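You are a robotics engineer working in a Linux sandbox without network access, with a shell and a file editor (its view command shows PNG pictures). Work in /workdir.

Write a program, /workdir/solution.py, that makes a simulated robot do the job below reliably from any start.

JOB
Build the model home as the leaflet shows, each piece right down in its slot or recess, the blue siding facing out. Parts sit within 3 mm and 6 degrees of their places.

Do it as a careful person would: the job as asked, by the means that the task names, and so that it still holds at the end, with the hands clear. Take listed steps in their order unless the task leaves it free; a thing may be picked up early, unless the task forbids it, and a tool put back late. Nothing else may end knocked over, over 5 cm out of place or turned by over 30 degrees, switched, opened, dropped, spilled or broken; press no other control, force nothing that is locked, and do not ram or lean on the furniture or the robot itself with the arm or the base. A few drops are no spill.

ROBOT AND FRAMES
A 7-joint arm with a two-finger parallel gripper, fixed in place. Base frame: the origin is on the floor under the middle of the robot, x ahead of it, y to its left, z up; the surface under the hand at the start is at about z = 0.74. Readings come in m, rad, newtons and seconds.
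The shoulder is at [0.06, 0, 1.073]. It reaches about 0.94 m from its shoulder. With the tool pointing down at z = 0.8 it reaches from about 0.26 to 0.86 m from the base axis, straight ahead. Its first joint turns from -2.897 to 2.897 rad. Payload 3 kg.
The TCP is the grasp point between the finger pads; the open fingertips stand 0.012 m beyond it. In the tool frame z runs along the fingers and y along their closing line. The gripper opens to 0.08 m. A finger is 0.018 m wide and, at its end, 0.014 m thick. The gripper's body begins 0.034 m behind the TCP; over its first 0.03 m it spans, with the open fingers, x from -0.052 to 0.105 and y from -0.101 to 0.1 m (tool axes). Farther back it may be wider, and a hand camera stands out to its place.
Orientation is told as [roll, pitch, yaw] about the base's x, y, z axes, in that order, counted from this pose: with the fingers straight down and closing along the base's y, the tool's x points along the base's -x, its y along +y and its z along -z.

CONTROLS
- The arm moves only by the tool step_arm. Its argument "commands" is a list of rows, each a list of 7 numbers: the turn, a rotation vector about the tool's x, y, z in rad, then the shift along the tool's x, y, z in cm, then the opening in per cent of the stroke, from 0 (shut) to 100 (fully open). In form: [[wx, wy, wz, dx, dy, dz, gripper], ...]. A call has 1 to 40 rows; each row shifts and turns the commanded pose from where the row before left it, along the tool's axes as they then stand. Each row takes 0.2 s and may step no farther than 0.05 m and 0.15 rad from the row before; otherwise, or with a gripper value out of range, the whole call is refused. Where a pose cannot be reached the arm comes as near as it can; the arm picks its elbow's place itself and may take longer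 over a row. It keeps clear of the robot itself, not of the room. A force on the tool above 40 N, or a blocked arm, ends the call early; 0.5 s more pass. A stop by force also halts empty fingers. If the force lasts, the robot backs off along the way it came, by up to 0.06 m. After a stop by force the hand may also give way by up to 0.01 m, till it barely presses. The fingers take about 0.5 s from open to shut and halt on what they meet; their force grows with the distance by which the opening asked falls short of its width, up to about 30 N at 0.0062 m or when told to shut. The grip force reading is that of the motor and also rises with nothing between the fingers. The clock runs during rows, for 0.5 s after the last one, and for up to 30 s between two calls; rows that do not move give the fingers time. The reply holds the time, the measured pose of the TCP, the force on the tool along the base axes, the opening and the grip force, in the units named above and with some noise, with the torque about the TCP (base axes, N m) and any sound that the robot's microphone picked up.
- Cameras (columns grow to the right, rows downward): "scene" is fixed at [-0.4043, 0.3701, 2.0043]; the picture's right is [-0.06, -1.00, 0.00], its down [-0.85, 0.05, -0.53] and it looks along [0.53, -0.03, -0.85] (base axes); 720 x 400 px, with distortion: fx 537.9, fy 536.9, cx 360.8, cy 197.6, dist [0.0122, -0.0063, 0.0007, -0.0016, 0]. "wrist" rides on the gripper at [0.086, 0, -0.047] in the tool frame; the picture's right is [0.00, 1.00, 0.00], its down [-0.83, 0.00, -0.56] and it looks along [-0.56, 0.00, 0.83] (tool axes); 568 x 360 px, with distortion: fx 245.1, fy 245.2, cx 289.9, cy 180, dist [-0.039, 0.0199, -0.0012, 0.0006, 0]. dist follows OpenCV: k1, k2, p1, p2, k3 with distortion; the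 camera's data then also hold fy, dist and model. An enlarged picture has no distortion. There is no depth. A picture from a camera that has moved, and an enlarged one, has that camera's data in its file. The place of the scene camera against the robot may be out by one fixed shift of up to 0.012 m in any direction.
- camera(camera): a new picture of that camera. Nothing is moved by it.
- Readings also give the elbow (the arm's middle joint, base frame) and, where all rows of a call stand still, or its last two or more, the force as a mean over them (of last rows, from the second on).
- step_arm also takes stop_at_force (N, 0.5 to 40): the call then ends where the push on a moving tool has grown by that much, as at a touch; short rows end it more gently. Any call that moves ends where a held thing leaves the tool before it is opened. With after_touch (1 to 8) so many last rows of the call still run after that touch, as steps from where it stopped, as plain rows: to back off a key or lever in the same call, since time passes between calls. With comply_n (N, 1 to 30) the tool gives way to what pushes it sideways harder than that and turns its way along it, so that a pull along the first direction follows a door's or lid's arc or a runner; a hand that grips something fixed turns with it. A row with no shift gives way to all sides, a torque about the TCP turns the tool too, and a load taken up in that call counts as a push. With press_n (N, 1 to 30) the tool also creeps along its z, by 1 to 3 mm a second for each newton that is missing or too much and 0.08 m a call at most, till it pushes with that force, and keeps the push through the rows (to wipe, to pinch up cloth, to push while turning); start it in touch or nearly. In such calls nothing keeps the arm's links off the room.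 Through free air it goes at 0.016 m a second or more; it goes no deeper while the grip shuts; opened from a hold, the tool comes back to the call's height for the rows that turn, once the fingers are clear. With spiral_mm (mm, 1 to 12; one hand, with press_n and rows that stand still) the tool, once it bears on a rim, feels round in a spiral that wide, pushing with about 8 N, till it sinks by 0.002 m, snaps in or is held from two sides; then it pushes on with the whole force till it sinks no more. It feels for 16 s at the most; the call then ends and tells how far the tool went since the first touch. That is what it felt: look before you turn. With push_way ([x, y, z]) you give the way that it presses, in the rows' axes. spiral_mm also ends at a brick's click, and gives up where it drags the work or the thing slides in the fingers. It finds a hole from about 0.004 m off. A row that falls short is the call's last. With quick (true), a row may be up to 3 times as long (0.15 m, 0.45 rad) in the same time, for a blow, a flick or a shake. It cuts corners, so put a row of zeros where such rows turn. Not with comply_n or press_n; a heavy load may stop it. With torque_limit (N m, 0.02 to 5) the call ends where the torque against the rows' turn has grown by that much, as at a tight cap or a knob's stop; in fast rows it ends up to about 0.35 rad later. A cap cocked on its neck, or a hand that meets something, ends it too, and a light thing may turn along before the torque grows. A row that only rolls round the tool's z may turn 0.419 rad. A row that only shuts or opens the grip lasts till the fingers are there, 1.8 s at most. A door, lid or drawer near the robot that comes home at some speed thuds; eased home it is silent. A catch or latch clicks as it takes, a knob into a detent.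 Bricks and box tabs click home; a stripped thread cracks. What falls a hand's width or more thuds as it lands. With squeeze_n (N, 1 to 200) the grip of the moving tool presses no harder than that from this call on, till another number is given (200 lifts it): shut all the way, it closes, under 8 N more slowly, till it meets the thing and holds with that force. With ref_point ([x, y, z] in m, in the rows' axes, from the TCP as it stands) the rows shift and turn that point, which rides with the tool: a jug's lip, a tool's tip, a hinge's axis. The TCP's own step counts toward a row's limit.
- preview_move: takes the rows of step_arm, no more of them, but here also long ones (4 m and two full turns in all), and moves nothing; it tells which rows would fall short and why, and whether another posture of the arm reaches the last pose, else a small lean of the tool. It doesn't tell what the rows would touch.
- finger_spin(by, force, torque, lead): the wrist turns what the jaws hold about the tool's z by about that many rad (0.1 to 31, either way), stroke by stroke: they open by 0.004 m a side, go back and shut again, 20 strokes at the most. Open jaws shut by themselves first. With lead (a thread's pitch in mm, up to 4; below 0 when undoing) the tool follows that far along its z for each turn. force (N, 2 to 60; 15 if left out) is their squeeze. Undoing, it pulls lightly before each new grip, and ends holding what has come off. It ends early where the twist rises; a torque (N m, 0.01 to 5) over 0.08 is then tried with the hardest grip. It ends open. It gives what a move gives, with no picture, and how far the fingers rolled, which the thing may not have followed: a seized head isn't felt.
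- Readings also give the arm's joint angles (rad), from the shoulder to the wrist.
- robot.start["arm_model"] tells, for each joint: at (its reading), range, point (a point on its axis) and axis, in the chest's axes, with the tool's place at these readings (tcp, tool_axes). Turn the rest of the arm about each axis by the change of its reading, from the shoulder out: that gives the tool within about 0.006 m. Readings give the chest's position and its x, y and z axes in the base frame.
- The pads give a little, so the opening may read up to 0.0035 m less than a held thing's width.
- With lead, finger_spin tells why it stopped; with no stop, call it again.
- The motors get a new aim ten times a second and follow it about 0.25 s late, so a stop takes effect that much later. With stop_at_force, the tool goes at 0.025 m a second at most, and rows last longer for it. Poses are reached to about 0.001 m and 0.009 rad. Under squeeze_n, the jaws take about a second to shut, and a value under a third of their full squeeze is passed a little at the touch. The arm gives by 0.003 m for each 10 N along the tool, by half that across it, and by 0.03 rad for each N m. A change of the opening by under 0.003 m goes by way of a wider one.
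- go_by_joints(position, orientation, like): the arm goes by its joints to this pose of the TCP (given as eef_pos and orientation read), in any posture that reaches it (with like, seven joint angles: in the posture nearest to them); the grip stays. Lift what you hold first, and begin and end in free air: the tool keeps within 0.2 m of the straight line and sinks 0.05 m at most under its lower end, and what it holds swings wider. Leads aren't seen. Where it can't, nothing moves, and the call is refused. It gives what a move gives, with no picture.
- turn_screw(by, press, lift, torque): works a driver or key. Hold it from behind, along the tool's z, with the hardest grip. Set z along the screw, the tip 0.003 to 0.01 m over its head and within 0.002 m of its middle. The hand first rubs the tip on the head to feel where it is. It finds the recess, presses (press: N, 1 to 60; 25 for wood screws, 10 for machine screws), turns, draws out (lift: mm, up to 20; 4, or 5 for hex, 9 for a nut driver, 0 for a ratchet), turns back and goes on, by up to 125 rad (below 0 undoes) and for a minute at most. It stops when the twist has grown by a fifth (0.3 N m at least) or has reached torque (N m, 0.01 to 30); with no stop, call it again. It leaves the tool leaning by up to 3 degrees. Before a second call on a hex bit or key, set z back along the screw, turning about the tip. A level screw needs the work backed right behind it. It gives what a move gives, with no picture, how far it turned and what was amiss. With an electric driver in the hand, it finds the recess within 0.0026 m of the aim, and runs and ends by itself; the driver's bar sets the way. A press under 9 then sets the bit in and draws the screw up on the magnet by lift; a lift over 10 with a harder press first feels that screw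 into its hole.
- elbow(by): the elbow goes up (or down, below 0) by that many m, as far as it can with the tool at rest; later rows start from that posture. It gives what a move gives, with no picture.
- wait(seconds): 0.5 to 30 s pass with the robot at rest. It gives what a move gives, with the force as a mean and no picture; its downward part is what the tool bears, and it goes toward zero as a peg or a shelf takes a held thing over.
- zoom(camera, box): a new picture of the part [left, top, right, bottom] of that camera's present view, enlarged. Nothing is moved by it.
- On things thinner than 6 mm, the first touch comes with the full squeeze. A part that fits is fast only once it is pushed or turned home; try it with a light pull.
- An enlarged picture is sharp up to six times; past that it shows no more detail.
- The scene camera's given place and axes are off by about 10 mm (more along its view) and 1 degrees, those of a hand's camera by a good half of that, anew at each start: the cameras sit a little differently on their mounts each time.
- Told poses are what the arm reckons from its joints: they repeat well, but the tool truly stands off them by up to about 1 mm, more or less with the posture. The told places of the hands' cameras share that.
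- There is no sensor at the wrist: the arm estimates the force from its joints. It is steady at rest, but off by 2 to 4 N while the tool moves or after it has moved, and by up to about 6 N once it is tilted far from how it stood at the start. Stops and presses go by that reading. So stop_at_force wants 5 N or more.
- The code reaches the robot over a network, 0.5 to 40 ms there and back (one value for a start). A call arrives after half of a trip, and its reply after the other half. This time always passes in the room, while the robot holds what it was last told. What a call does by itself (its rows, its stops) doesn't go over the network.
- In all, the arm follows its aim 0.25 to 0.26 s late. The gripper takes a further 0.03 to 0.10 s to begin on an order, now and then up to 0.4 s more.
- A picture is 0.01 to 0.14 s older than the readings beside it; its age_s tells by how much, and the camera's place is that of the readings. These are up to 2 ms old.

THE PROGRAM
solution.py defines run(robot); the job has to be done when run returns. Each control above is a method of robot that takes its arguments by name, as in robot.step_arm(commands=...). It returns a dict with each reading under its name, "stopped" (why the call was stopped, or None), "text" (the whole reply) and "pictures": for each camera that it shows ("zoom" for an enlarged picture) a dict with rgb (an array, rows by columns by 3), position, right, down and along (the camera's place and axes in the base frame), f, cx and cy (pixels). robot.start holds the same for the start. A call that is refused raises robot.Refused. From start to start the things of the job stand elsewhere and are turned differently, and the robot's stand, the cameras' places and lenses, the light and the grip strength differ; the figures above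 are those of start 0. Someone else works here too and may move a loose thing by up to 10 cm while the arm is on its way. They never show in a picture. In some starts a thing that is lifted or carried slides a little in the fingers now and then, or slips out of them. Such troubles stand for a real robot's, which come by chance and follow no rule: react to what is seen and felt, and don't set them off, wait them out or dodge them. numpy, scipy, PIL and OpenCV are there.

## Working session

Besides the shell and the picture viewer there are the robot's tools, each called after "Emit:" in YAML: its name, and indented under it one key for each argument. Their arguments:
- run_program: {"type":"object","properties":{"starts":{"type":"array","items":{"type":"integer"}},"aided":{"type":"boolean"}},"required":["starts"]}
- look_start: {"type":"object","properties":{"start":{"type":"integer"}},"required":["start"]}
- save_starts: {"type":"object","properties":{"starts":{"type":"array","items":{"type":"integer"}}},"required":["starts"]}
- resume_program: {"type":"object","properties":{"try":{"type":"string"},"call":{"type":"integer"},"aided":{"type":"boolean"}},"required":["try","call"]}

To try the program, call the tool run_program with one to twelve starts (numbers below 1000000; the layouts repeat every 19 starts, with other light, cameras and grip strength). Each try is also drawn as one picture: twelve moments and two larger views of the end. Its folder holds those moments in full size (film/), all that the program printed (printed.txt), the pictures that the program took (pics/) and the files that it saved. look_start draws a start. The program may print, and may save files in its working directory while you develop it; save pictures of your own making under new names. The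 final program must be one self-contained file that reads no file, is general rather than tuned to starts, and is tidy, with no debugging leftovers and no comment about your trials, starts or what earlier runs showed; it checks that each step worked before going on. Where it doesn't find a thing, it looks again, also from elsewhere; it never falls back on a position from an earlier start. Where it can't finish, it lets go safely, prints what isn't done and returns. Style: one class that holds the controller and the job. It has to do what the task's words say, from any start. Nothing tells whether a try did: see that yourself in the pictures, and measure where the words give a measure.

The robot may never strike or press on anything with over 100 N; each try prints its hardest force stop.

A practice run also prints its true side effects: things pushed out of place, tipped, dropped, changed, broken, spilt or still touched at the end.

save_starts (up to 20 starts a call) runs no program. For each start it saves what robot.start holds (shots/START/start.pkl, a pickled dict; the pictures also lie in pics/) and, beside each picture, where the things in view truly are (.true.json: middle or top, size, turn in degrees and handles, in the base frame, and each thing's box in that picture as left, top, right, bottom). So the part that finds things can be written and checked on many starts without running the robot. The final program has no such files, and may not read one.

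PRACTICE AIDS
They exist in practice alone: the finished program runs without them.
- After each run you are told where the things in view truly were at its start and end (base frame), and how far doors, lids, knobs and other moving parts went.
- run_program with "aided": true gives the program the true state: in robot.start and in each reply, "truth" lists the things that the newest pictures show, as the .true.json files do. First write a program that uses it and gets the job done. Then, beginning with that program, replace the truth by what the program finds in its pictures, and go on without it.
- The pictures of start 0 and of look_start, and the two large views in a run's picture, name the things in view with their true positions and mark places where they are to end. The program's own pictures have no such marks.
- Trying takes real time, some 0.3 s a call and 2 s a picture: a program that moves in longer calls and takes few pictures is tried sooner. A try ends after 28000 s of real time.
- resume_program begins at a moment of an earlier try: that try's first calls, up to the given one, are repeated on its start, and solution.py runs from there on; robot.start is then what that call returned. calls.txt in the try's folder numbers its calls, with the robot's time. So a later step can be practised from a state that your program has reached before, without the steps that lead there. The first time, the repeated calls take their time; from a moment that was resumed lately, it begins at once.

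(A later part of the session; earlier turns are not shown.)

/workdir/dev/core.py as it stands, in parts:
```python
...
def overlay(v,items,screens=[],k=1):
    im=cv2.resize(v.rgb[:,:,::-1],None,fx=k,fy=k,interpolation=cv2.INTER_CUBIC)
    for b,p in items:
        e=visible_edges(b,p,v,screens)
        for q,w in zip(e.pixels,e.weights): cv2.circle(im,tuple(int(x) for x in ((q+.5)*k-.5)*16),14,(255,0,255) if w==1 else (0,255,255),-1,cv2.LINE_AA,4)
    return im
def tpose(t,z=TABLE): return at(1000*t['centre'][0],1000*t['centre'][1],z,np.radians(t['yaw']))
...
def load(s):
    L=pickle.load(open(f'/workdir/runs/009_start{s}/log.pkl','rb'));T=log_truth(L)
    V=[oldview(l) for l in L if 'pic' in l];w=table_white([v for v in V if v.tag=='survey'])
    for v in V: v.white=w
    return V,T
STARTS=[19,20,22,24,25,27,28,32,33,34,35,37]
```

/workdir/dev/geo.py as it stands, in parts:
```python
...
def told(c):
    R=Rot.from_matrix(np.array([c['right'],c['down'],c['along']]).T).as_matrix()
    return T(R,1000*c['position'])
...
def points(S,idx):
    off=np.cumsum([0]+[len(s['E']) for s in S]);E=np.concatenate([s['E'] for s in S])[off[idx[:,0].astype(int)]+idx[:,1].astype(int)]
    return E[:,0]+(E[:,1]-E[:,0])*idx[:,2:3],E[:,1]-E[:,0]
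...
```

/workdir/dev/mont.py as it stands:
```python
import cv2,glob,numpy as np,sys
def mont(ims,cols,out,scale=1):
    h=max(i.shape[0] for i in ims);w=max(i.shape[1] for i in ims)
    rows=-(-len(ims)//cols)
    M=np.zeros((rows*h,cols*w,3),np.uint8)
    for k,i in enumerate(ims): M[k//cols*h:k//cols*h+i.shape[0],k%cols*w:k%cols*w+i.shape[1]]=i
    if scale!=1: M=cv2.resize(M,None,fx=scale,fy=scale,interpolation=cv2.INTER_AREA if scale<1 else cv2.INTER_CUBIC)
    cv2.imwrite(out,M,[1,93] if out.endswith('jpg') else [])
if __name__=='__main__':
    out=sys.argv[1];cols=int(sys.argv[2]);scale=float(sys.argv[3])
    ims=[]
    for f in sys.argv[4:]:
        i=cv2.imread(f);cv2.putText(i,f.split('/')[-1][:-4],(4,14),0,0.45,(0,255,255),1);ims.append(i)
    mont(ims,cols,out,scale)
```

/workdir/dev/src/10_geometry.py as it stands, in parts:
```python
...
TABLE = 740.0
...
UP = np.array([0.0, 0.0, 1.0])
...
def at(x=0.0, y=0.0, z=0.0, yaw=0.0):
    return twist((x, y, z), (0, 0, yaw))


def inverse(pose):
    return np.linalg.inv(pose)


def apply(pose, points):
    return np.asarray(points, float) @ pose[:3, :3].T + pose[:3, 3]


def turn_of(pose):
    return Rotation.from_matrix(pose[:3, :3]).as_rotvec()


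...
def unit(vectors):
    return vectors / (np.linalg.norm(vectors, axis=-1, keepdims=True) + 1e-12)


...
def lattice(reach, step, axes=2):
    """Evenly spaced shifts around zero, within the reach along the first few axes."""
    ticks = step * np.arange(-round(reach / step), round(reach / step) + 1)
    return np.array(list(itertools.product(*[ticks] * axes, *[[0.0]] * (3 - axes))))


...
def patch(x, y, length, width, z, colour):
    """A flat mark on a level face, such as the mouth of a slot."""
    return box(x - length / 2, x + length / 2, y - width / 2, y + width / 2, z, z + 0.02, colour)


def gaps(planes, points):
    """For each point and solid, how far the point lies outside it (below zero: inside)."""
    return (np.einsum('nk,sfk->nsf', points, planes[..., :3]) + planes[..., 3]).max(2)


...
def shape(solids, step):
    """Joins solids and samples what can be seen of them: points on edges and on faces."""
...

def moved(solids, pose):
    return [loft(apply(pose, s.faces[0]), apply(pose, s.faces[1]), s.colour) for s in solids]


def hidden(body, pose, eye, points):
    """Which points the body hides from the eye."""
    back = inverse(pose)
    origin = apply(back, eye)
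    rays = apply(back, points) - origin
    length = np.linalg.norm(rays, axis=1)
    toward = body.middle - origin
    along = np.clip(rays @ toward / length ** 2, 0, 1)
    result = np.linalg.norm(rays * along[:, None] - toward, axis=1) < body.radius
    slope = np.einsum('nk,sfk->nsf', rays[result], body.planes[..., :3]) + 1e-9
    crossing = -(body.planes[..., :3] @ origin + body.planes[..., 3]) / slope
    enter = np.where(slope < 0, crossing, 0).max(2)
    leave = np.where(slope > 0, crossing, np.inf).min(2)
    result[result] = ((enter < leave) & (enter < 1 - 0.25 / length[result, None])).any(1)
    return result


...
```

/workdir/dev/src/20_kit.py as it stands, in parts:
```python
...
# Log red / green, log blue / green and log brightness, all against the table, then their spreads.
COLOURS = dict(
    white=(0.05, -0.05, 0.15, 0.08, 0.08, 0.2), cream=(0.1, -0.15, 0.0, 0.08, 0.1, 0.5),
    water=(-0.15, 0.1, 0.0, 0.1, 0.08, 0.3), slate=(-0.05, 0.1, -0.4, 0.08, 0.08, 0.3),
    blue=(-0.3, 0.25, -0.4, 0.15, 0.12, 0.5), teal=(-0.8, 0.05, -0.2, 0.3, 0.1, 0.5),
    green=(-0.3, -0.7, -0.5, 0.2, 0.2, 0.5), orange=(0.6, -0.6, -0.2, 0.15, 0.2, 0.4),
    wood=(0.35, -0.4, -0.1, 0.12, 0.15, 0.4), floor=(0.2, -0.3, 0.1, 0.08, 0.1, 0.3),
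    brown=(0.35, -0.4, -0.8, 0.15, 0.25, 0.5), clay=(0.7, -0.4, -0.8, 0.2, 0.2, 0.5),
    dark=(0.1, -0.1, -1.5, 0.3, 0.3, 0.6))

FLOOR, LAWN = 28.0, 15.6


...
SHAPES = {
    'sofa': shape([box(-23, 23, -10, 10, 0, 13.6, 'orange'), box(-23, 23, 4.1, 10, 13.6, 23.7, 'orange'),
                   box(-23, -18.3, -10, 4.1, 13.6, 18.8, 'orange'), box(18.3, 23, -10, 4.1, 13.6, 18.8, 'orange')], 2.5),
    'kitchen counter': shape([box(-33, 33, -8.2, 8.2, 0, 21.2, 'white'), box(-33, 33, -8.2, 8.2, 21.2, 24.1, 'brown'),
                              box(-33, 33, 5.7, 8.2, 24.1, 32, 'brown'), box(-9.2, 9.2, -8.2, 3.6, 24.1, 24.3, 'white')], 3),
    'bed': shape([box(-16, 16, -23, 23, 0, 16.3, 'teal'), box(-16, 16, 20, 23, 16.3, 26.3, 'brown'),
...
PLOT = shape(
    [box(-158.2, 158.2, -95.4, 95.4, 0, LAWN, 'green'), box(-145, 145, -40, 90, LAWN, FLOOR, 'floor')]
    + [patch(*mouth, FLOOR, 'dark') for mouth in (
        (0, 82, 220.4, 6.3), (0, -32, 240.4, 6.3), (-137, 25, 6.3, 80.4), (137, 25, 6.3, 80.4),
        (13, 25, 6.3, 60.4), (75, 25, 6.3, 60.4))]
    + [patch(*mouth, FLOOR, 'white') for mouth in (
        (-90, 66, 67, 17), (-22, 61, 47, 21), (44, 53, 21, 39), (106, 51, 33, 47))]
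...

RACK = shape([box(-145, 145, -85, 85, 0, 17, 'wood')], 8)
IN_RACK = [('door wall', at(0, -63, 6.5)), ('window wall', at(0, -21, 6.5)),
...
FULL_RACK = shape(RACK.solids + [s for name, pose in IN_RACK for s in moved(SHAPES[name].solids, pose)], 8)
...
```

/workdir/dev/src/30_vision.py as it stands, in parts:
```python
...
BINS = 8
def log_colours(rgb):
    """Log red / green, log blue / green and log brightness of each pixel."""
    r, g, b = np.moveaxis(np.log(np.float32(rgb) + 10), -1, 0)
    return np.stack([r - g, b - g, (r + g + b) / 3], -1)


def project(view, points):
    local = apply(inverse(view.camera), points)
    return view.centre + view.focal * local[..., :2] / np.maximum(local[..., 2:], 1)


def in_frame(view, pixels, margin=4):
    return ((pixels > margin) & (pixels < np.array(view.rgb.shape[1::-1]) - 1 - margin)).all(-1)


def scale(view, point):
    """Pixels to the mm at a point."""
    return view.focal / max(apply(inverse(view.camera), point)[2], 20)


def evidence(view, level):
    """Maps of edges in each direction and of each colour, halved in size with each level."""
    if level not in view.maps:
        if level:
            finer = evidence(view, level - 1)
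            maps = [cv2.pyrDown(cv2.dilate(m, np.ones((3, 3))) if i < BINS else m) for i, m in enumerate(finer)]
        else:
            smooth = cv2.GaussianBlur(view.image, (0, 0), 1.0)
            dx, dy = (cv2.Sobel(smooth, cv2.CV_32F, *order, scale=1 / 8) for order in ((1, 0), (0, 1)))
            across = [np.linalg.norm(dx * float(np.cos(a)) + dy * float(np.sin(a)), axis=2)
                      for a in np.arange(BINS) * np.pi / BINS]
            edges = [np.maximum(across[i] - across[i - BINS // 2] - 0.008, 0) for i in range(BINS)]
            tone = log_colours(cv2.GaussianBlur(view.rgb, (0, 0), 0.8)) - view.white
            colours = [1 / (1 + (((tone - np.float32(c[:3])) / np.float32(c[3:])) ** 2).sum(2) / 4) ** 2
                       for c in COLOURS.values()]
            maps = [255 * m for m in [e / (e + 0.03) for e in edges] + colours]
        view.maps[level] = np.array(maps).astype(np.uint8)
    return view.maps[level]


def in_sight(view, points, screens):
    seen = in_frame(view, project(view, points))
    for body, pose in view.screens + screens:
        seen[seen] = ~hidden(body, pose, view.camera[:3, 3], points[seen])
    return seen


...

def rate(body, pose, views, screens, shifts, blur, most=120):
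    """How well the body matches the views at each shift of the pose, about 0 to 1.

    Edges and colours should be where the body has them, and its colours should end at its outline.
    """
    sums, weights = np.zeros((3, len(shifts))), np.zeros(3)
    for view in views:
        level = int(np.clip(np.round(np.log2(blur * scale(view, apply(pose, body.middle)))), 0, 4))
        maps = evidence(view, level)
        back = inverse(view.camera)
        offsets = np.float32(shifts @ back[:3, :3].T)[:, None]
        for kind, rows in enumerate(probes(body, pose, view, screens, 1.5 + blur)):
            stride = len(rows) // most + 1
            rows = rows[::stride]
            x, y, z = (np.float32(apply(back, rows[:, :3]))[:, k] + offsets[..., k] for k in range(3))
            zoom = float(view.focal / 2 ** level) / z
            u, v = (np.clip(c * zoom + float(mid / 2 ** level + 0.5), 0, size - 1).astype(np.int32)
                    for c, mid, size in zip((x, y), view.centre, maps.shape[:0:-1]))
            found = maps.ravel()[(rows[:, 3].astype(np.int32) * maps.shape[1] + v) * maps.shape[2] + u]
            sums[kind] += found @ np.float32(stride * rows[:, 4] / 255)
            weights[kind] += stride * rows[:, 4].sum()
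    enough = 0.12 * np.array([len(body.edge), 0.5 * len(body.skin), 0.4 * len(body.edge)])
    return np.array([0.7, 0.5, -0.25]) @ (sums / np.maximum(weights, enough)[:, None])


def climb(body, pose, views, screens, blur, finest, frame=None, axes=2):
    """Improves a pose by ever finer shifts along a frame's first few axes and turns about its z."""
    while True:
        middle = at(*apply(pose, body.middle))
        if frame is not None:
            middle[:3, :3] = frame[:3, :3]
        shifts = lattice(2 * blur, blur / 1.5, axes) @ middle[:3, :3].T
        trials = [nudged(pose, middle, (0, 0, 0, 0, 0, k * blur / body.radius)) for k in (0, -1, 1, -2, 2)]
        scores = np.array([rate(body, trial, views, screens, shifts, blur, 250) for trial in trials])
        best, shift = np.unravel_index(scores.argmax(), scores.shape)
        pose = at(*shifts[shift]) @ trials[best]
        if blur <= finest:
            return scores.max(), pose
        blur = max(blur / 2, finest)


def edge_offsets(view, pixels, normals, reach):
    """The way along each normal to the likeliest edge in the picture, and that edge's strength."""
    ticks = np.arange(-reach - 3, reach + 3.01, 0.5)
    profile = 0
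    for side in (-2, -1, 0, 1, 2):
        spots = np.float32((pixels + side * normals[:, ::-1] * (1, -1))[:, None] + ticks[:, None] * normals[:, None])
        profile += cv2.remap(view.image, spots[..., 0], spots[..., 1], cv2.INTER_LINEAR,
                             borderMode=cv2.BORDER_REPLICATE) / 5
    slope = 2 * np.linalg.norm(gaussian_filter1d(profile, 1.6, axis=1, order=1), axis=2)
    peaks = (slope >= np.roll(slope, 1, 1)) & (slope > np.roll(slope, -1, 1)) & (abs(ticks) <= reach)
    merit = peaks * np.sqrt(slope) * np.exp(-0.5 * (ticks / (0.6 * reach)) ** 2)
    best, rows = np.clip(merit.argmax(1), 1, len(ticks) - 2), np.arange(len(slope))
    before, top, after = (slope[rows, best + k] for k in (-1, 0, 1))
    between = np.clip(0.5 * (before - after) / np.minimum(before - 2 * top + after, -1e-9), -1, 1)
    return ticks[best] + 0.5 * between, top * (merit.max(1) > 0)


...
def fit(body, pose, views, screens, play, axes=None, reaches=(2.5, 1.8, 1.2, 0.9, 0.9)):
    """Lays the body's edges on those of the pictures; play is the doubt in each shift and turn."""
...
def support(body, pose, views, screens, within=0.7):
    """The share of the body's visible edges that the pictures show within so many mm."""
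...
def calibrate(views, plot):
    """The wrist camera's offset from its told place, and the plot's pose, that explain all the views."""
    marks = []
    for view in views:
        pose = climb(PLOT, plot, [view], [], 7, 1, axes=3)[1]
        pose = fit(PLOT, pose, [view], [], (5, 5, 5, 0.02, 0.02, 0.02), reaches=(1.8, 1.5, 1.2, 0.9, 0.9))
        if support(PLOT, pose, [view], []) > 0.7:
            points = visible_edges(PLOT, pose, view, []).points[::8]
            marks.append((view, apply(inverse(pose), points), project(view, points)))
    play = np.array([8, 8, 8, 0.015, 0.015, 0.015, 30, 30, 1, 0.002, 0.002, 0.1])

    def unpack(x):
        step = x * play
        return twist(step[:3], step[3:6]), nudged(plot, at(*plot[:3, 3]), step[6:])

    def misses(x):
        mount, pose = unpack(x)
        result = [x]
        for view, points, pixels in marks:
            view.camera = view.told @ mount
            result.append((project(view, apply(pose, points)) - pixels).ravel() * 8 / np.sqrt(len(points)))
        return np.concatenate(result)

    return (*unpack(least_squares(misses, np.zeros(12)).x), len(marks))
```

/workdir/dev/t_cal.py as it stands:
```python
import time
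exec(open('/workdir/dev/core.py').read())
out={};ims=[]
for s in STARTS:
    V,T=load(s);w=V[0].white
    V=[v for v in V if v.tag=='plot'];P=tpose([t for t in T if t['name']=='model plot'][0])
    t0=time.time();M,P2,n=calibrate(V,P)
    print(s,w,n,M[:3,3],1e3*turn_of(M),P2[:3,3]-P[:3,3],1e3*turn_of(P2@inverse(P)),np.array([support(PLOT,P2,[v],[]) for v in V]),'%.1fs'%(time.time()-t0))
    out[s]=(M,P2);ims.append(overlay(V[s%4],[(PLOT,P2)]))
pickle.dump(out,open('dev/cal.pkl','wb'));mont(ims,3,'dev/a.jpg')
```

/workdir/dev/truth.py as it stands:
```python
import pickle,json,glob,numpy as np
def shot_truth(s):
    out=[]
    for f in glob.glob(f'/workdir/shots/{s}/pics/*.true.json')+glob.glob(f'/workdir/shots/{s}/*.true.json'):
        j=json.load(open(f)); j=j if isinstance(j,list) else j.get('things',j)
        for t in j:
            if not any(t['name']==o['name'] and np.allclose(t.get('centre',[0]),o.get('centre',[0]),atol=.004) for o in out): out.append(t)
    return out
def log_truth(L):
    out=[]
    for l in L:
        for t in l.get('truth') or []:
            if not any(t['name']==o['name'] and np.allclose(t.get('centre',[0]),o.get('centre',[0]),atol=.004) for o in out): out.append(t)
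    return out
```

```bash
cd /workdir; export OMP_NUM_THREADS=1; sed -i 's/play = np.array(\[8, 8, 8, 0.015/play = np.array([10, 10, 20, 0.015/' dev/src/30_vision.py; cat > dev/t_col.py <<'E'
import time
exec(open('/workdir/dev/core.py').read())
cal=pickle.load(open('dev/cal.pkl','rb'))
S={};ims=[];err={}
FLAT=(5,5,.5,.002,.002,.1)
def gather(b,p,v,scr,tag):
    eye=v.camera[:3,3];sk=apply(p,b.skin);n=b.normal@p[:3,:3].T
    ok=((unit(eye-sk)*n).sum(1)>.25)&(b.skin_colour>=0);ok[ok]=in_sight(v,sk[ok],[(b,p)]+scr)
    t=log_colours(cv2.GaussianBlur(v.rgb,(0,0),.8))-v.white;uv=np.round(project(v,sk[ok])).astype(int)
    for c,up,x in zip(b.skin_colour[ok],n[ok,2]>.5,t[uv[:,1],uv[:,0]]): S.setdefault((list(COLOURS)[c],tag,'top' if up else 'side'),[]).append(x)
for s in STARTS:
    V,T=load(s);M,P=cal[s]
    for v in V: v.camera=v.told@M
    for v in V:
        n=v.tag[6:]
        if v.tag=='plot': gather(PLOT,P,v,[],'plot')
        if n in SHAPES:
            t=min([t for t in T if t['name']==v.tag],key=lambda t:np.linalg.norm(project(v,1000*np.array(t['centre']))-[284,178]))
            p0=tpose(t);p=climb(SHAPES[n],p0,[v],[],1.2,.6)[1];sc=rate(SHAPES[n],p,[v],[],np.zeros((1,3)),.8)[0];p=fit(SHAPES[n],p,[v],[],FLAT)
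            err.setdefault(n,[]).append([*(p[:2,3]-p0[:2,3]),np.degrees(turn_of(p@inverse(p0))[2]),support(SHAPES[n],p,[v],[]),sc])
            gather(SHAPES[n],p,v,[],n)
            if s in(32,33): ims.append(overlay(v,[(SHAPES[n],p)])[:,60:508])
    R=[v for v in V if v.tag=='rack'];d=[t for t in T if t['name']=='model door wall'][0]
    p0=tpose(d)@at(0,63);p=climb(FULL_RACK,p0,R,[],2,.8)[1];p=fit(FULL_RACK,p,R,[],FLAT,reaches=(1.5,1.2,.9))
    err.setdefault('rack',[]).append([*(p[:2,3]-p0[:2,3]),np.degrees(turn_of(p@inverse(p0))[2]),support(FULL_RACK,p,R,[]),0])
    for v in R: gather(FULL_RACK,p,v,[],'rack')
    if s in(32,33): ims+=[overlay(v,[(FULL_RACK,p)])[:,60:508] for v in R]
for k,e in err.items(): e=np.array(e);print(k,'mean',e.mean(0),'sd',e.std(0),'min',e[:,3:].min(0))
for k in sorted(S):
    x=np.array(S[k]);q=np.percentile(x,[16,50,84],axis=0);print(k,len(x),q[1],(q[2]-q[0])/2)
mont(ims,4,'dev/a.jpg')
E
python3 dev/t_cal.py >/dev/null; python3 dev/t_col.py
```

```text
bathtub mean [-0.08  0.06 -0.13  0.94  0.7 ] sd [1.05 0.8  0.44 0.05 0.07] min [0.82 0.55]
roof mean [-0.34  0.12  0.06  0.88  0.82] sd [1.34 0.89 0.47 0.04 0.03] min [0.79 0.77]
porch mean [-0.12  0.41  0.08  0.92  0.78] sd [0.89 0.9  0.47 0.06 0.03] min [0.79 0.75]
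tree mean [0.02 0.19 0.11 0.98 0.78] sd [0.86 0.82 3.95 0.02 0.02] min [0.94 0.74]
bed mean [0.09 0.53 0.17 0.92 0.93] sd [1.4  0.67 0.57 0.06 0.01] min [0.8  0.92]
sofa mean [0.02 0.54 0.25 0.86 0.81] sd [0.95 0.73 0.56 0.08 0.06] min [0.72 0.71]
kitchen counter mean [-0.07  0.25  0.01  0.88  0.72] sd [0.95 0.77 0.58 0.06 0.06] min [0.78 0.61]
steps mean [0.09 0.56 0.07 0.88 0.84] sd [1.02 0.84 0.35 0.07 0.04] min [0.75 0.79]
rack mean [-0.1   0.16 -0.14  0.91  0.  ] sd [0.87 0.81 0.41 0.03 0.  ] min [0.82 0.  ]
('blue', 'rack', 'side') 1334 [-0.16  0.15 -0.65] [0.1  0.07 0.32]
('blue', 'rack', 'top') 1362 [-0.18  0.09  0.05] [0.06 0.06 0.07]
('brown', 'bed', 'side') 76 [ 0.15 -0.1  -1.2 ] [0.05 0.05 0.18]
('brown', 'bed', 'top') 96 [ 0.17 -0.11 -0.49] [0.01 0.01 0.1 ]
('brown', 'kitchen counter', 'side') 300 [ 0.13 -0.1  -1.01] [0.08 0.12 0.46]
('brown', 'kitchen counter', 'top') 506 [ 0.2  -0.21 -0.7 ] [0.07 0.12 0.28]
('brown', 'plot', 'side') 530 [-0.19 -0.46 -0.52] [0.06 0.05 0.15]
('brown', 'plot', 'top') 2623 [ 0.17 -0.14 -0.89] [0.04 0.05 0.41]
('clay', 'tree', 'side') 454 [ 0.46 -0.16 -1.04] [0.11 0.06 0.12]
('cream', 'rack', 'side') 1418 [ 0.13 -0.19 -0.51] [0.05 0.06 0.34]
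('cream', 'rack', 'top') 1728 [ 0.06 -0.06  0.24] [0.02 0.01 0.06]
('dark', 'plot', 'side') 2743 [ 0.17 -0.22 -0.52] [0.02 0.03 0.24]
('dark', 'plot', 'top') 4207 [ 0.13 -0.09 -1.46] [0.09 0.1  0.49]
('floor', 'plot', 'side') 814 [ 0.01 -0.09 -0.85] [0.11 0.11 0.14]
('floor', 'plot', 'top') 21830 [ 0.17 -0.23 -0.02] [0.01 0.02 0.08]
('green', 'plot', 'side') 568 [-0.08 -0.38 -1.42] [0.19 0.21 0.12]
('green', 'plot', 'top') 10414 [-0.32 -0.56 -0.43] [0.03 0.04 0.13]
('green', 'tree', 'side') 1374 [-0.45 -0.53 -1.  ] [0.06 0.07 0.26]
('green', 'tree', 'top') 368 [-0.45 -0.49 -0.37] [0.01 0.03 0.06]
('orange', 'sofa', 'side') 609 [ 0.6  -0.47 -0.89] [0.08 0.09 0.24]
('orange', 'sofa', 'top') 595 [ 0.55 -0.5  -0.27] [0.07 0.04 0.27]
('slate', 'roof', 'side') 100 [-0.01  0.04 -1.39] [0.04 0.04 0.26]
('slate', 'roof', 'top') 2328 [-0.04  0.08 -0.32] [0.02 0.02 0.13]
('teal', 'bed', 'side') 357 [-0.65  0.03 -0.9 ] [0.13 0.05 0.36]
('teal', 'bed', 'top') 920 [-0.76  0.06 -0.24] [0.05 0.01 0.06]
('water', 'bathtub', 'top') 316 [-0.21  0.1  -0.04] [0.07 0.06 0.31]
('white', 'bathtub', 'side') 1019 [-0.03  0.02 -0.29] [0.04 0.04 0.26]
('white', 'bathtub', 'top') 360 [ 0.07 -0.06  0.25] [0.01 0.01 0.08]
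('white', 'bed', 'side') 52 [-0.05 -0.   -0.01] [0.05 0.03 0.18]
('white', 'bed', 'top') 144 [ 0.05 -0.06  0.25] [0.01 0.01 0.05]
('white', 'kitchen counter', 'side') 399 [ 0.01 -0.03 -0.29] [0.04 0.05 0.3 ]
('white', 'kitchen counter', 'top') 96 [ 0.03 -0.03  0.2 ] [0.02 0.04 0.18]
('white', 'plot', 'side') 693 [ 0.1  -0.1  -0.03] [0.02 0.03 0.11]
('white', 'plot', 'top') 3368 [ 0.01  0.01 -0.06] [0.02 0.02 0.21]
('white', 'porch', 'side') 344 [ 0.01  0.   -0.22] [0.06 0.07 0.14]
('white', 'porch', 'top') 120 [ 0.07 -0.06  0.25] [0.01 0.01 0.07]
('wood', 'porch', 'side') 310 [ 0.29 -0.3  -1.09] [0.07 0.1  0.13]
('wood', 'porch', 'top') 626 [ 0.3  -0.31 -0.23] [0.02 0.03 0.15]
('wood', 'rack', 'top') 3501 [ 0.2  -0.2  -0.47] [0.05 0.07 0.23]
('wood', 'steps', 'side') 437 [ 0.3  -0.31 -0.91] [0.07 0.08 0.32]
('wood', 'steps', 'top') 477 [ 0.31 -0.33 -0.22] [0.02 0.03 0.14]
```

View /workdir/dev/a.jpg

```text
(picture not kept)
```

```bash
cd /workdir; export OMP_NUM_THREADS=1; python3 - <<'E'
import re
p='dev/src/20_kit.py';s=open(p).read()
a=s.index('COLOURS = dict(');b=s.index('FLOOR, LAWN')
s=s[:a]+'''COLOURS = dict(
    white=(0.06, -0.055, 0.24, 0.04, 0.04, 0.15), grey=(0.01, 0.01, -0.06, 0.05, 0.05, 0.3),
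    cream=(0.1, -0.13, 0.0, 0.06, 0.08, 0.5), water=(-0.21, 0.1, -0.05, 0.08, 0.07, 0.35),
    slate=(-0.04, 0.08, -0.35, 0.035, 0.035, 0.22), blue=(-0.18, 0.13, -0.3, 0.09, 0.07, 0.45),
    teal=(-0.72, 0.05, -0.4, 0.16, 0.07, 0.45), green=(-0.38, -0.53, -0.6, 0.13, 0.11, 0.45),
    orange=(0.57, -0.49, -0.45, 0.11, 0.1, 0.45), wood=(0.3, -0.31, -0.4, 0.065, 0.075, 0.45),
    floor=(0.17, -0.23, -0.05, 0.045, 0.055, 0.25), beech=(0.2, -0.2, -0.47, 0.07, 0.08, 0.3),
    brown=(0.17, -0.15, -0.8, 0.08, 0.11, 0.45), clay=(0.46, -0.16, -0.9, 0.13, 0.08, 0.35),
    dark=(0.14, -0.13, -1.3, 0.12, 0.13, 0.55))

'''+s[b:]
s=s.replace("patch(*mouth, FLOOR, 'white')","patch(*mouth, FLOOR, 'grey')").replace("0, 17, 'wood')","0, 17, 'beech')")
open(p,'w').write(s)
p='dev/src/30_vision.py';s=open(p).read()
s=s.replace('''def edge_offsets(''','''def clearest(views, point, count):
    """The few views that show a point nearest to their middle."""
    seeing = [v for v in views if in_sight(v, point[None], [])[0]]
    return sorted(seeing, key=lambda v: abs(project(v, point) / v.rgb.shape[1::-1] - 0.5).max())[:count]


def busy(body, spots, views):
    """Which of the spots have enough edges around them to hold the body."""
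    activity = np.zeros(len(spots))
    for view in views:
        level = 2
        pixels = project(view, spots + body.middle[2] * UP)
        seen = in_frame(view, pixels)
        if seen.any():
            blur = 0.4 * body.radius * scale(view, spots[seen].mean(0)) / 2 ** level
            edges = cv2.GaussianBlur(np.float32(evidence(view, level)[:BINS].mean(0)), (0, 0), blur)
            u, v = (pixels[seen] / 2 ** level).astype(int).T
            activity[seen] = np.maximum(activity[seen], edges[v, u] / 255)
    return activity


def search(body, poses, views, screens, middle, reach, ground=None):
    """Tries the poses (about the origin) all over a patch of table; the best matches first."""
    blur = float(np.clip(body.radius / 10, 2.5, 9))
    spots = middle + lattice(reach, 1.5 * blur)
    spots = spots[busy(body, spots, views) > 0.08]
    blocks = np.round((spots - middle) / 100) @ (1, 1000, 0)
    hits = []
    for block in np.unique(blocks):
        group = spots[blocks == block]
        centre = group.mean(0)
        near = clearest(views, centre + body.middle[2] * UP, 3 if body.radius > 120 else 1)
        for pose in poses if near else ():
            scores = rate(body, at(*centre) @ pose, near, screens, group - centre, blur, 80)
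            hits.append((scores.max(), at(*group[scores.argmax()]) @ pose))
    found = []
    for _, pose in sorted(hits, key=lambda hit: -hit[0]):
        corners = apply(pose, body.corners)
        if len(found) < 10 and all(abs(corners - apply(other, body.corners)).max() > 5 * blur for other in found):
            found.append(pose)
    matches = [climb(body, pose, clearest(views, apply(pose, body.middle), 3), screens, blur, 1.0) for pose in found]
    return sorted(matches, key=lambda match: -match[0])


def turns(body, span=2 * np.pi):
    """Turns about the vertical, closely enough spaced for a search."""
    count = max(1, round(span * max(3.5, body.radius / 15)))
    return [at(yaw=span * k / count) for k in range(count)]


def edge_offsets(''')
open(p,'w').write(s)
E
cat > dev/t_search.py <<'E'
import time
exec(open('/workdir/dev/core.py').read())
cal=pickle.load(open('dev/cal.pkl','rb'))
SPAN={'sofa':2,'kitchen counter':2,'bed':2,'bathtub':1,'porch':1,'steps':2,'tree':0,'roof':1,'plot':2,'rack':2}
for s in [int(a) for a in sys.argv[1:]]:
    V,T=load(s);M,P=cal[s];V=[v for v in V if v.tag=='survey'];o=''
    for n in ['plot','rack']+list(SPAN)[:8]:
        b={'plot':PLOT,'rack':FULL_RACK}.get(n) or SHAPES[n]
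        for v in V: v.camera=v.told@M if n!='plot' else v.told
        TP=[tpose(t) for t in T if t['name']=='model '+n] if n!='rack' else [tpose([t for t in T if t['name']=='model door wall'][0])@at(0,63)]
        t0=time.time();R=search(b,turns(b,SPAN[n]*np.pi),V,[],np.array([450.,150,TABLE]),750)
        d=[min(np.linalg.norm((p-q)[:2,3]) for q in TP) for sc,p in R]
        good=[(sc,p) for (sc,p),e in zip(R,d) if e<15];bad=[sc for (sc,p),e in zip(R,d) if e>=15]
        a=np.degrees(turn_of(good[0][1]@inverse(TP[0]))[2]) if good and n!='tree' else 0
        act=min(busy(b,q[:3,3][None],V)[0] for q in TP)
        o+='%s %.2f/%.2f %da a%.2f %.1fs%s| '%(n[:4],good[0][0] if good else 0,max(bad+[0]),a,act,time.time()-t0,' !!' if not good or max(bad+[0])>good[0][0] else '')
    print(s,o,flush=True)
E
python3 dev/t_search.py 19 20 22 > /tmp/o1 & python3 dev/t_search.py 32 33 37; wait; cat /tmp/o1
```

```text
32 plot 0.91/0.28 0a a0.27 139.7s| rack 0.68/0.36 0a a0.42 88.8s| sofa 0.73/0.65 0a a0.45 6.1s| kitc 0.66/0.68 0a a0.55 6.1s !!| bed 0.77/0.44 0a a0.43 7.3s| bath 0.75/0.54 3a a0.62 4.7s| porc 0.71/0.47 179a a0.38 3.0s| step 0.70/0.62 3a a0.51 6.4s| tree 0.76/0.50 0a a0.49 1.1s| roof 0.87/0.27 179a a0.28 6.5s| 
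33 plot 0.86/0.47 0a a0.30 144.4s| rack 0.76/0.36 0a a0.43 90.9s| sofa 0.79/0.66 1a a0.52 7.2s| kitc 0.57/0.68 -1a a0.54 6.6s !!| bed 0.86/0.62 0a a0.43 7.3s| bath 0.79/0.58 0a a0.53 4.7s| porc 0.73/0.41 -179a a0.41 3.4s| step 0.75/0.59 -1a a0.60 6.4s| tree 0.79/0.47 0a a0.44 1.0s| roof 0.76/0.50 179a a0.31 6.1s| 
Still running in the background as job /tmp/bash_jobs.1000/91acfa51cc82 (pid 2257).
```

```bash
kill -- -$(cat /tmp/bash_jobs.1000/91acfa51cc82/pid) 2>/dev/null; cd /workdir; export OMP_NUM_THREADS=1; python3 - <<'E'
p='dev/src/10_geometry.py';s=open(p).read()
s=s.replace('''def moved(solids''','''def thinned(body, most):
    """The same shape with fewer points on it."""
    result = Record(**vars(body))
    for names in (('edge', 'way', 'sides', 'joint', 'border', 'edge_colour'), ('skin', 'normal', 'skin_colour')):
        stride = len(getattr(body, names[0])) // most + 1
        for name in names:
            setattr(result, name, getattr(body, name)[::stride])
    return result


def moved(solids''')
s=s.replace('''    return (np.einsum('nk,sfk->nsf', points, planes[..., :3]) + planes[..., 3]).max(2)''','''    return (planes[..., :3] @ points.T + planes[..., 3:]).max(1).T''')
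s=s.replace('''    slope = np.einsum('nk,sfk->nsf', rays[result], body.planes[..., :3]) + 1e-9
    crossing = -(body.planes[..., :3] @ origin + body.planes[..., 3]) / slope
    enter = np.where(slope < 0, crossing, 0).max(2)
    leave = np.where(slope > 0, crossing, np.inf).min(2)
    result[result] = ((enter < leave) & (enter < 1 - 0.25 / length[result, None])).any(1)
''','''    if result.any():
        slope = body.planes[..., :3] @ rays[result].T + 1e-9
        crossing = -(body.planes[..., :3] @ origin + body.planes[..., 3])[..., None] / slope
        enter = np.where(slope < 0, crossing, 0).max(1)
        leave = np.where(slope > 0, crossing, np.inf).min(1)
        result[result] = ((enter < leave) & (enter < 1 - 0.25 / length[result])).any(0)
''')
s=s.replace('''def inverse(pose):
    return np.linalg.inv(pose)''','''def inverse(pose):
    result = np.eye(4)
    result[:3, :3] = pose[:3, :3].T
    result[:3, 3] = -pose[:3, 3] @ pose[:3, :3]
    return result''')
open(p,'w').write(s)
p='dev/src/30_vision.py';s=open(p).read()
a=s.index('def busy(');b=s.index('def turns(')
s=s[:a]+'''def promise(body, spots, views):
    """For each spot, how much the edges and colours around it suggest the body, however it is turned."""
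    colours, counts = np.unique(body.skin_colour[(body.normal[:, 2] > 0.5) & (body.skin_colour >= 0)], return_counts=True)
    result = np.zeros(len(spots))
    for view in views:
        pixels = project(view, spots + body.middle[2] * UP)
        seen = in_frame(view, pixels)
        if seen.any():
            maps = np.float32(evidence(view, 2)) / 255
            blur = 0.1 * body.radius * scale(view, spots[seen].mean(0))
            u, v = (pixels[seen] / 4).astype(int).T
            edges, *tints = (cv2.GaussianBlur(m, (0, 0), blur)[v, u] for m in [maps[:BINS].mean(0), *maps[BINS + colours]])
            tint = np.exp(np.average(np.log(np.array(tints) + 0.02), axis=0, weights=np.sqrt(counts)))
            result[seen] = np.maximum(result[seen], np.minimum(edges, 0.3) * tint)
    return result


def search(body, poses, views, screens, spots):
    """Tries the poses (given about the origin) at the most promising spots; the best matches first."""
    blur = grain(body)
    spots = spots[np.argsort(-promise(body, spots, views))[:int(12000 / blur ** 2)]]
    blocks = np.round(spots / 100) @ (1, 1000, 0)
    sketch, hits = thinned(body, 250), []
    for block in np.unique(blocks):
        group = spots[blocks == block]
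        centre = group.mean(0)
        near = clearest(views, centre + body.middle[2] * UP, 2 if body.radius > 120 else 1)
        for pose in poses if near else ():
            scores = rate(sketch, at(*centre) @ pose, near, screens, group - centre, blur)
            hits.append((scores.max(), at(*group[scores.argmax()]) @ pose))
    found = []
    for _, pose in sorted(hits, key=lambda hit: -hit[0]):
        corners = apply(pose, body.corners)
        if len(found) < 10 and all(abs(corners - apply(other, body.corners)).max() > 5 * blur for other in found):
            found.append(pose)
    matches = [climb(body, pose, clearest(views, apply(pose, body.middle), 3), screens, blur, 1.0) for pose in found]
    return sorted(matches, key=lambda match: -match[0])


def grain(body):
    """The coarsest detail at which the body can still be told."""
    return float(np.clip(body.radius / 10, 2.5, 9))


'''+s[b:]
s=s.replace("def rate(body, pose, views, screens, shifts, blur, most=120):","def rate(body, pose, views, screens, shifts, blur):")
s=s.replace('''            stride = len(rows) // most + 1
            rows = rows[::stride]
''','').replace("np.float32(stride * rows[:, 4] / 255)","np.float32(rows[:, 4] / 255)").replace("stride * rows[:, 4].sum()","rows[:, 4].sum()")
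s=s.replace("shifts, blur, 250) for","shifts, blur) for").replace('''turns about its z."""
    while True:''','''turns about its z."""
    body = thinned(body, 600)
    while True:''')
open(p,'w').write(s)
p='dev/t_search.py';s=open(p).read()
s=s.replace("V,[],np.array([450.,150,TABLE]),750)","V,[],np.array([450.,150,TABLE])+lattice(750,1.5*grain(b)))").replace("act=min(busy(b,q[:3,3][None],V)[0] for q in TP)","act=0").replace(" a%.2f"," %s").replace("a,act,time","a,'' if not bad or max(bad)<good[0][0]-.1 else [p[:2,3].round() for (sc,p),e in zip(R,d) if e>=15][0],time").replace("not bad or","not bad or not good or")
open(p,'w').write(s)
E
timeout 500 python3 dev/t_search.py 19 20 22 24 25 27 > /tmp/o1 & timeout 500 python3 dev/t_search.py 28 32 33 34 35 37; wait; cat /tmp/o1
```

```text
28 plot 0.80/0.50 0a  3.6s| rack 0.74/0.56 0a  2.0s| sofa 0.71/0.54 0a  1.0s| kitc 0.00/0.61 0a  0.7s !!| bed 0.80/0.51 0a  0.7s| bath 0.76/0.53 179a  0.7s| porc 0.67/0.41 179a  0.5s| step 0.79/0.60 1a  0.7s| tree 0.80/0.47 0a  0.5s| roof 0.85/0.00 179a  0.6s| 
32 plot 0.90/0.64 0a  3.3s| rack 0.69/0.61 0a [175. 566.] 1.6s| sofa 0.72/0.65 0a [-142.  760.] 0.9s| kitc 0.00/0.68 0a  0.8s !!| bed 0.77/0.56 0a  0.8s| bath 0.75/0.54 3a  0.7s| porc 0.71/0.47 179a  0.5s| step 0.71/0.62 3a [672. 352.] 1.0s| tree 0.76/0.49 0a  0.5s| roof 0.86/0.00 179a  0.5s| 
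33 plot 0.85/0.33 0a  3.5s| rack 0.75/0.62 0a  1.7s| sofa 0.79/0.66 1a  0.9s| kitc 0.00/0.50 0a  0.9s !!| bed 0.86/0.53 0a  0.6s| bath 0.79/0.58 0a  0.7s| porc 0.73/0.41 179a  0.5s| step 0.75/0.59 -1a  1.1s| tree 0.79/0.47 0a  0.5s| roof 0.76/0.52 179a  0.5s| 
34 plot 0.84/0.52 0a  3.1s| rack 0.77/0.50 0a  2.3s| sofa 0.82/0.54 0a  1.0s| kitc 0.00/0.47 0a  0.8s !!| bed 0.83/0.00 0a  0.7s| bath 0.67/0.44 179a  0.6s| porc 0.82/0.40 -179a  0.6s| step 0.80/0.60 -2a  1.0s| tree 0.81/0.46 0a  0.5s| roof 0.73/0.50 -179a  0.7s| 
35 plot 0.74/0.76 0a [359. 463.] 3.3s !!| rack 0.72/0.54 0a  1.1s| sofa 0.76/0.72 0a [-157.  700.] 1.0s| kitc 0.66/0.70 1a [152. 620.] 0.9s !!| bed 0.80/0.47 0a  0.8s| bath 0.50/0.54 0a [-98. 641.] 0.8s !!| porc 0.72/0.47 -179a  0.6s| step 0.68/0.58 175a  1.0s| tree 0.78/0.55 0a  0.5s| roof 0.70/0.60 1a [ 973. -415.] 0.5s| 
37 plot 0.73/0.35 0a  3.3s| rack 0.72/0.54 0a  2.1s| sofa 0.76/0.59 -1a  1.2s| kitc 0.00/0.55 0a  0.7s !!| bed 0.82/0.00 1a  0.7s| bath 0.63/0.49 1a  0.8s| porc 0.77/0.39 -179a  0.7s| step 0.76/0.55 3a  1.2s| tree 0.73/0.45 0a  0.5s| roof 0.73/0.48 0a  0.6s| 
19 plot 0.85/0.58 0a  3.5s| rack 0.78/0.00 0a  1.2s| sofa 0.72/0.72 0a [-112.  596.] 0.9s| kitc 0.00/0.62 0a  0.8s !!| bed 0.82/0.38 0a  0.9s| bath 0.75/0.56 -179a  0.7s| porc 0.74/0.49 0a  0.5s| step 0.71/0.60 -1a  0.9s| tree 0.86/0.44 0a  0.5s| roof 0.83/0.24 179a  0.5s| 
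20 plot 0.79/0.55 0a  3.7s| rack 0.78/0.49 0a  1.3s| sofa 0.74/0.59 0a  0.9s| kitc 0.00/0.61 0a  0.7s !!| bed 0.83/0.48 0a  0.8s| bath 0.76/0.51 0a  0.8s| porc 0.78/0.45 -179a  0.5s| step 0.78/0.68 -1a [598. 168.] 0.9s| tree 0.79/0.47 0a  0.5s| roof 0.75/0.44 0a  0.6s| 
22 plot 0.92/0.55 0a  3.4s| rack 0.76/0.51 0a  1.8s| sofa 0.78/0.68 -1a  0.9s| kitc 0.00/0.59 0a  0.8s !!| bed 0.79/0.62 0a  0.6s| bath 0.85/0.53 179a  0.7s| porc 0.76/0.43 -179a  0.6s| step 0.76/0.57 179a  0.9s| tree 0.81/0.49 0a  0.5s| roof 0.83/0.61 179a  0.7s| 
24 plot 0.67/0.50 0a  3.0s| rack 0.73/0.49 0a  1.0s| sofa 0.79/0.59 0a  1.1s| kitc 0.00/0.59 0a  0.8s !!| bed 0.82/0.43 -1a  0.9s| bath 0.65/0.54 1a  0.8s| porc 0.72/0.45 -179a  0.5s| step 0.75/0.60 2a  0.9s| tree 0.77/0.46 0a  0.5s| roof 0.78/0.00 -179a  0.7s| 
25 plot 0.72/0.50 0a  3.6s| rack 0.76/0.37 0a  1.4s| sofa 0.75/0.61 0a  0.9s| kitc 0.75/0.64 0a  0.7s| bed 0.83/0.46 1a  1.0s| bath 0.47/0.51 0a [773. 774.] 0.7s !!| porc 0.76/0.43 0a  0.5s| step 0.77/0.59 0a  1.0s| tree 0.81/0.47 0a  0.5s| roof 0.72/0.42 179a  0.5s| 
27 plot 0.77/0.53 0a  3.5s| rack 0.74/0.60 0a  1.1s| sofa 0.77/0.43 2a  1.1s| kitc 0.00/0.64 0a  1.0s !!| bed 0.86/0.00 1a  1.0s| bath 0.83/0.48 1a  0.8s| porc 0.83/0.48 -179a  0.6s| step 0.77/0.68 2a [580. -88.] 0.9s| tree 0.81/0.46 0a  0.5s| roof 0.79/0.41 0a  0.8s| 
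```

```bash
cd /workdir; export OMP_NUM_THREADS=1; python3 - <<'E'
p='dev/src/20_kit.py';s=open(p).read()
s=s.replace("white=(0.06, -0.055, 0.24, 0.04, 0.04, 0.15)","white=(0.055, -0.05, 0.22, 0.045, 0.045, 0.17)")
open(p,'w').write(s)
p='dev/src/30_vision.py';s=open(p).read()
s=s.replace("int(12000 / blur ** 2)","int(25000 / blur ** 2)")
s=s.replace("view.rgb, (0, 0), 0.8)) - view.white","view.rgb, (0, 0), 0.8)) - exposure(view)")
s=s.replace('''def project(view''','''def table_tones(views):
    """The log colours of the pale, nearly grey pixels, which are mostly table."""
    tones = np.concatenate([log_colours(view.rgb[::6, ::6]).reshape(-1, 3) for view in views])
    return tones[(tones[:, 2] > 4.7) & (abs(tones[:, 0] + 0.08) < 0.17) & (abs(tones[:, 1] - 0.06) < 0.14)]


def exposure(view):
    """The table's log colour in this view; its brightness is held below where white burns out."""
    tones = table_tones([view])
    brightness = np.median(tones[:, 2]) if len(tones) > 1000 else view.white[2]
    return np.float32([*view.white[:2], min(brightness, 5.36)])


def project(view''',1)
open(p,'w').write(s)
E
cat > dev/t_search.py <<'E'
import time
exec(open('/workdir/dev/core.py').read())
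cal=pickle.load(open('dev/cal.pkl','rb'))
SPAN={'roof':1,'bed':2,'tree':0,'porch':1,'sofa':2,'steps':2,'bathtub':1,'kitchen counter':2}
def free(spots,known,margin):
    r=np.linalg.norm((spots-SHOULDER)[:,:2],axis=1);ok=(r>220)&(r<960)
    for b,p in known:
        l=apply(inverse(p),spots)[:,:2];ok&=~((l>b.low[:2]-margin)&(l<b.high[:2]+margin)).all(1)
    return spots[ok]
ims=[]
for s in [int(a) for a in sys.argv[1:]]:
    V,T=load(s);M,P=cal[s];V=[v for v in V if v.tag=='survey'];o=''
    for v in V: v.camera=v.told@M
    known=[(PLOT,P),(FULL_RACK,tpose([t for t in T if t['name']=='model door wall'][0])@at(0,63))]
    for n in SPAN:
        b=SHAPES[n]
        TP=[tpose(t) for t in T if t['name']=='model '+n]
        t0=time.time();R=search(b,turns(b,SPAN[n]*np.pi),V,[],free(np.array([450.,150,TABLE])+lattice(850,1.5*grain(b)),known,8))
        d=[min(np.linalg.norm((p-q)[:2,3]) for q in TP) for sc,p in R]
        good=[(sc,p) for (sc,p),e in zip(R,d) if e<15];bad=[(sc,p) for (sc,p),e in zip(R,d) if e>=15]
        a=np.degrees(turn_of(good[0][1]@inverse(TP[0]))[2]) if good and n!='tree' and SPAN[n]==2 else 0
        g=good[0][0] if good else 0;bb=bad[0][0] if bad else 0
        o+='%s %.2f/%.2f%s %.1fs%s| '%(n[:4],g,bb,' FLIP' if abs(a)>20 else '',time.time()-t0,' !!' if bb>g else '')
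        if bb>g-.03:
            for p in(TP[0],bad[0][1]):
                v=clearest(V,p[:3,3],1)[0];u,w=project(v,apply(p,b.middle)).astype(int)*3;im=cv2.copyMakeBorder(overlay(v,[(b,p)],k=3),150,150,150,150,0)
                ims.append(im[w:w+300,u:u+300])
        known+=[(b,q) for q in TP]
    print(s,o,flush=True)
if ims: mont(ims,6,'dev/s%s.jpg'%sys.argv[1])
E
timeout 500 python3 dev/t_search.py 19 20 22 24 25 27 > /tmp/o1 & timeout 500 python3 dev/t_search.py 28 32 33 34 35 37; wait; cat /tmp/o1; python3 dev/mont.py dev/a.jpg 1 1 dev/s19.jpg dev/s28.jpg
```

```text
28 roof 0.86/0.50 2.3s| bed 0.80/0.45 1.5s| tree 0.79/0.45 0.5s| porc 0.67/0.40 0.9s| sofa 0.71/0.57 1.6s| step 0.78/0.45 1.5s| bath 0.76/0.54 1.2s| kitc 0.00/0.61 1.4s !!| 
32 roof 0.85/0.00 1.9s| bed 0.78/0.46 1.2s| tree 0.75/0.39 0.5s| porc 0.70/0.39 0.9s| sofa 0.73/0.71 1.2s| step 0.71/0.44 1.4s| bath 0.74/0.51 1.1s| kitc 0.66/0.53 1.5s| 
33 roof 0.77/0.53 1.8s| bed 0.87/0.28 1.1s| tree 0.79/0.43 0.4s| porc 0.73/0.41 0.7s| sofa 0.79/0.70 1.3s| step 0.75/0.43 1.4s| bath 0.79/0.56 1.1s| kitc 0.00/0.52 1.3s !!| 
34 roof 0.74/0.45 2.2s| bed 0.84/0.36 1.7s| tree 0.79/0.44 0.5s| porc 0.82/0.41 0.9s| sofa 0.83/0.55 1.7s| step 0.79/0.47 1.3s| bath 0.68/0.47 1.2s| kitc 0.00/0.55 1.0s !!| 
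35 roof 0.70/0.48 2.0s| bed 0.81/0.46 1.0s| tree 0.78/0.34 0.5s| porc 0.71/0.45 1.0s| sofa 0.76/0.73 1.5s| step 0.69/0.44 FLIP 1.8s| bath 0.52/0.54 1.0s !!| kitc 0.67/0.62 1.4s| 
37 roof 0.74/0.49 2.3s| bed 0.83/0.00 1.3s| tree 0.74/0.42 0.6s| porc 0.78/0.39 0.9s| sofa 0.75/0.59 1.9s| step 0.76/0.42 1.4s| bath 0.64/0.49 1.2s| kitc 0.72/0.45 1.1s| 
19 roof 0.82/0.24 2.2s| bed 0.83/0.51 1.3s| tree 0.86/0.40 0.6s| porc 0.74/0.42 1.0s| sofa 0.72/0.72 1.3s !!| step 0.71/0.50 1.6s| bath 0.75/0.49 1.0s| kitc 0.00/0.60 1.1s !!| 
20 roof 0.74/0.44 2.0s| bed 0.83/0.44 0.8s| tree 0.79/0.47 0.5s| porc 0.77/0.39 0.9s| sofa 0.75/0.59 1.2s| step 0.77/0.43 1.3s| bath 0.75/0.52 1.3s| kitc 0.00/0.61 1.2s !!| 
22 roof 0.83/0.61 2.0s| bed 0.79/0.50 1.1s| tree 0.82/0.32 0.4s| porc 0.75/0.41 0.8s| sofa 0.78/0.74 1.3s| step 0.78/0.42 FLIP 1.5s| bath 0.84/0.50 1.2s| kitc 0.00/0.59 1.4s !!| 
24 roof 0.79/0.22 2.3s| bed 0.82/0.44 1.5s| tree 0.78/0.47 0.6s| porc 0.72/0.41 0.7s| sofa 0.79/0.59 1.5s| step 0.76/0.44 1.8s| bath 0.65/0.54 1.2s| kitc 0.00/0.59 1.5s !!| 
25 roof 0.73/0.42 2.0s| bed 0.84/0.46 1.4s| tree 0.81/0.41 0.5s| porc 0.77/0.39 0.9s| sofa 0.75/0.65 1.6s| step 0.77/0.45 2.0s| bath 0.48/0.51 1.2s !!| kitc 0.74/0.57 1.6s| 
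27 roof 0.77/0.39 2.3s| bed 0.87/0.00 1.1s| tree 0.81/0.41 0.5s| porc 0.83/0.42 1.0s| sofa 0.78/0.30 1.4s| step 0.75/0.38 1.3s| bath 0.82/0.47 1.1s| kitc 0.72/0.53 1.3s| 
```

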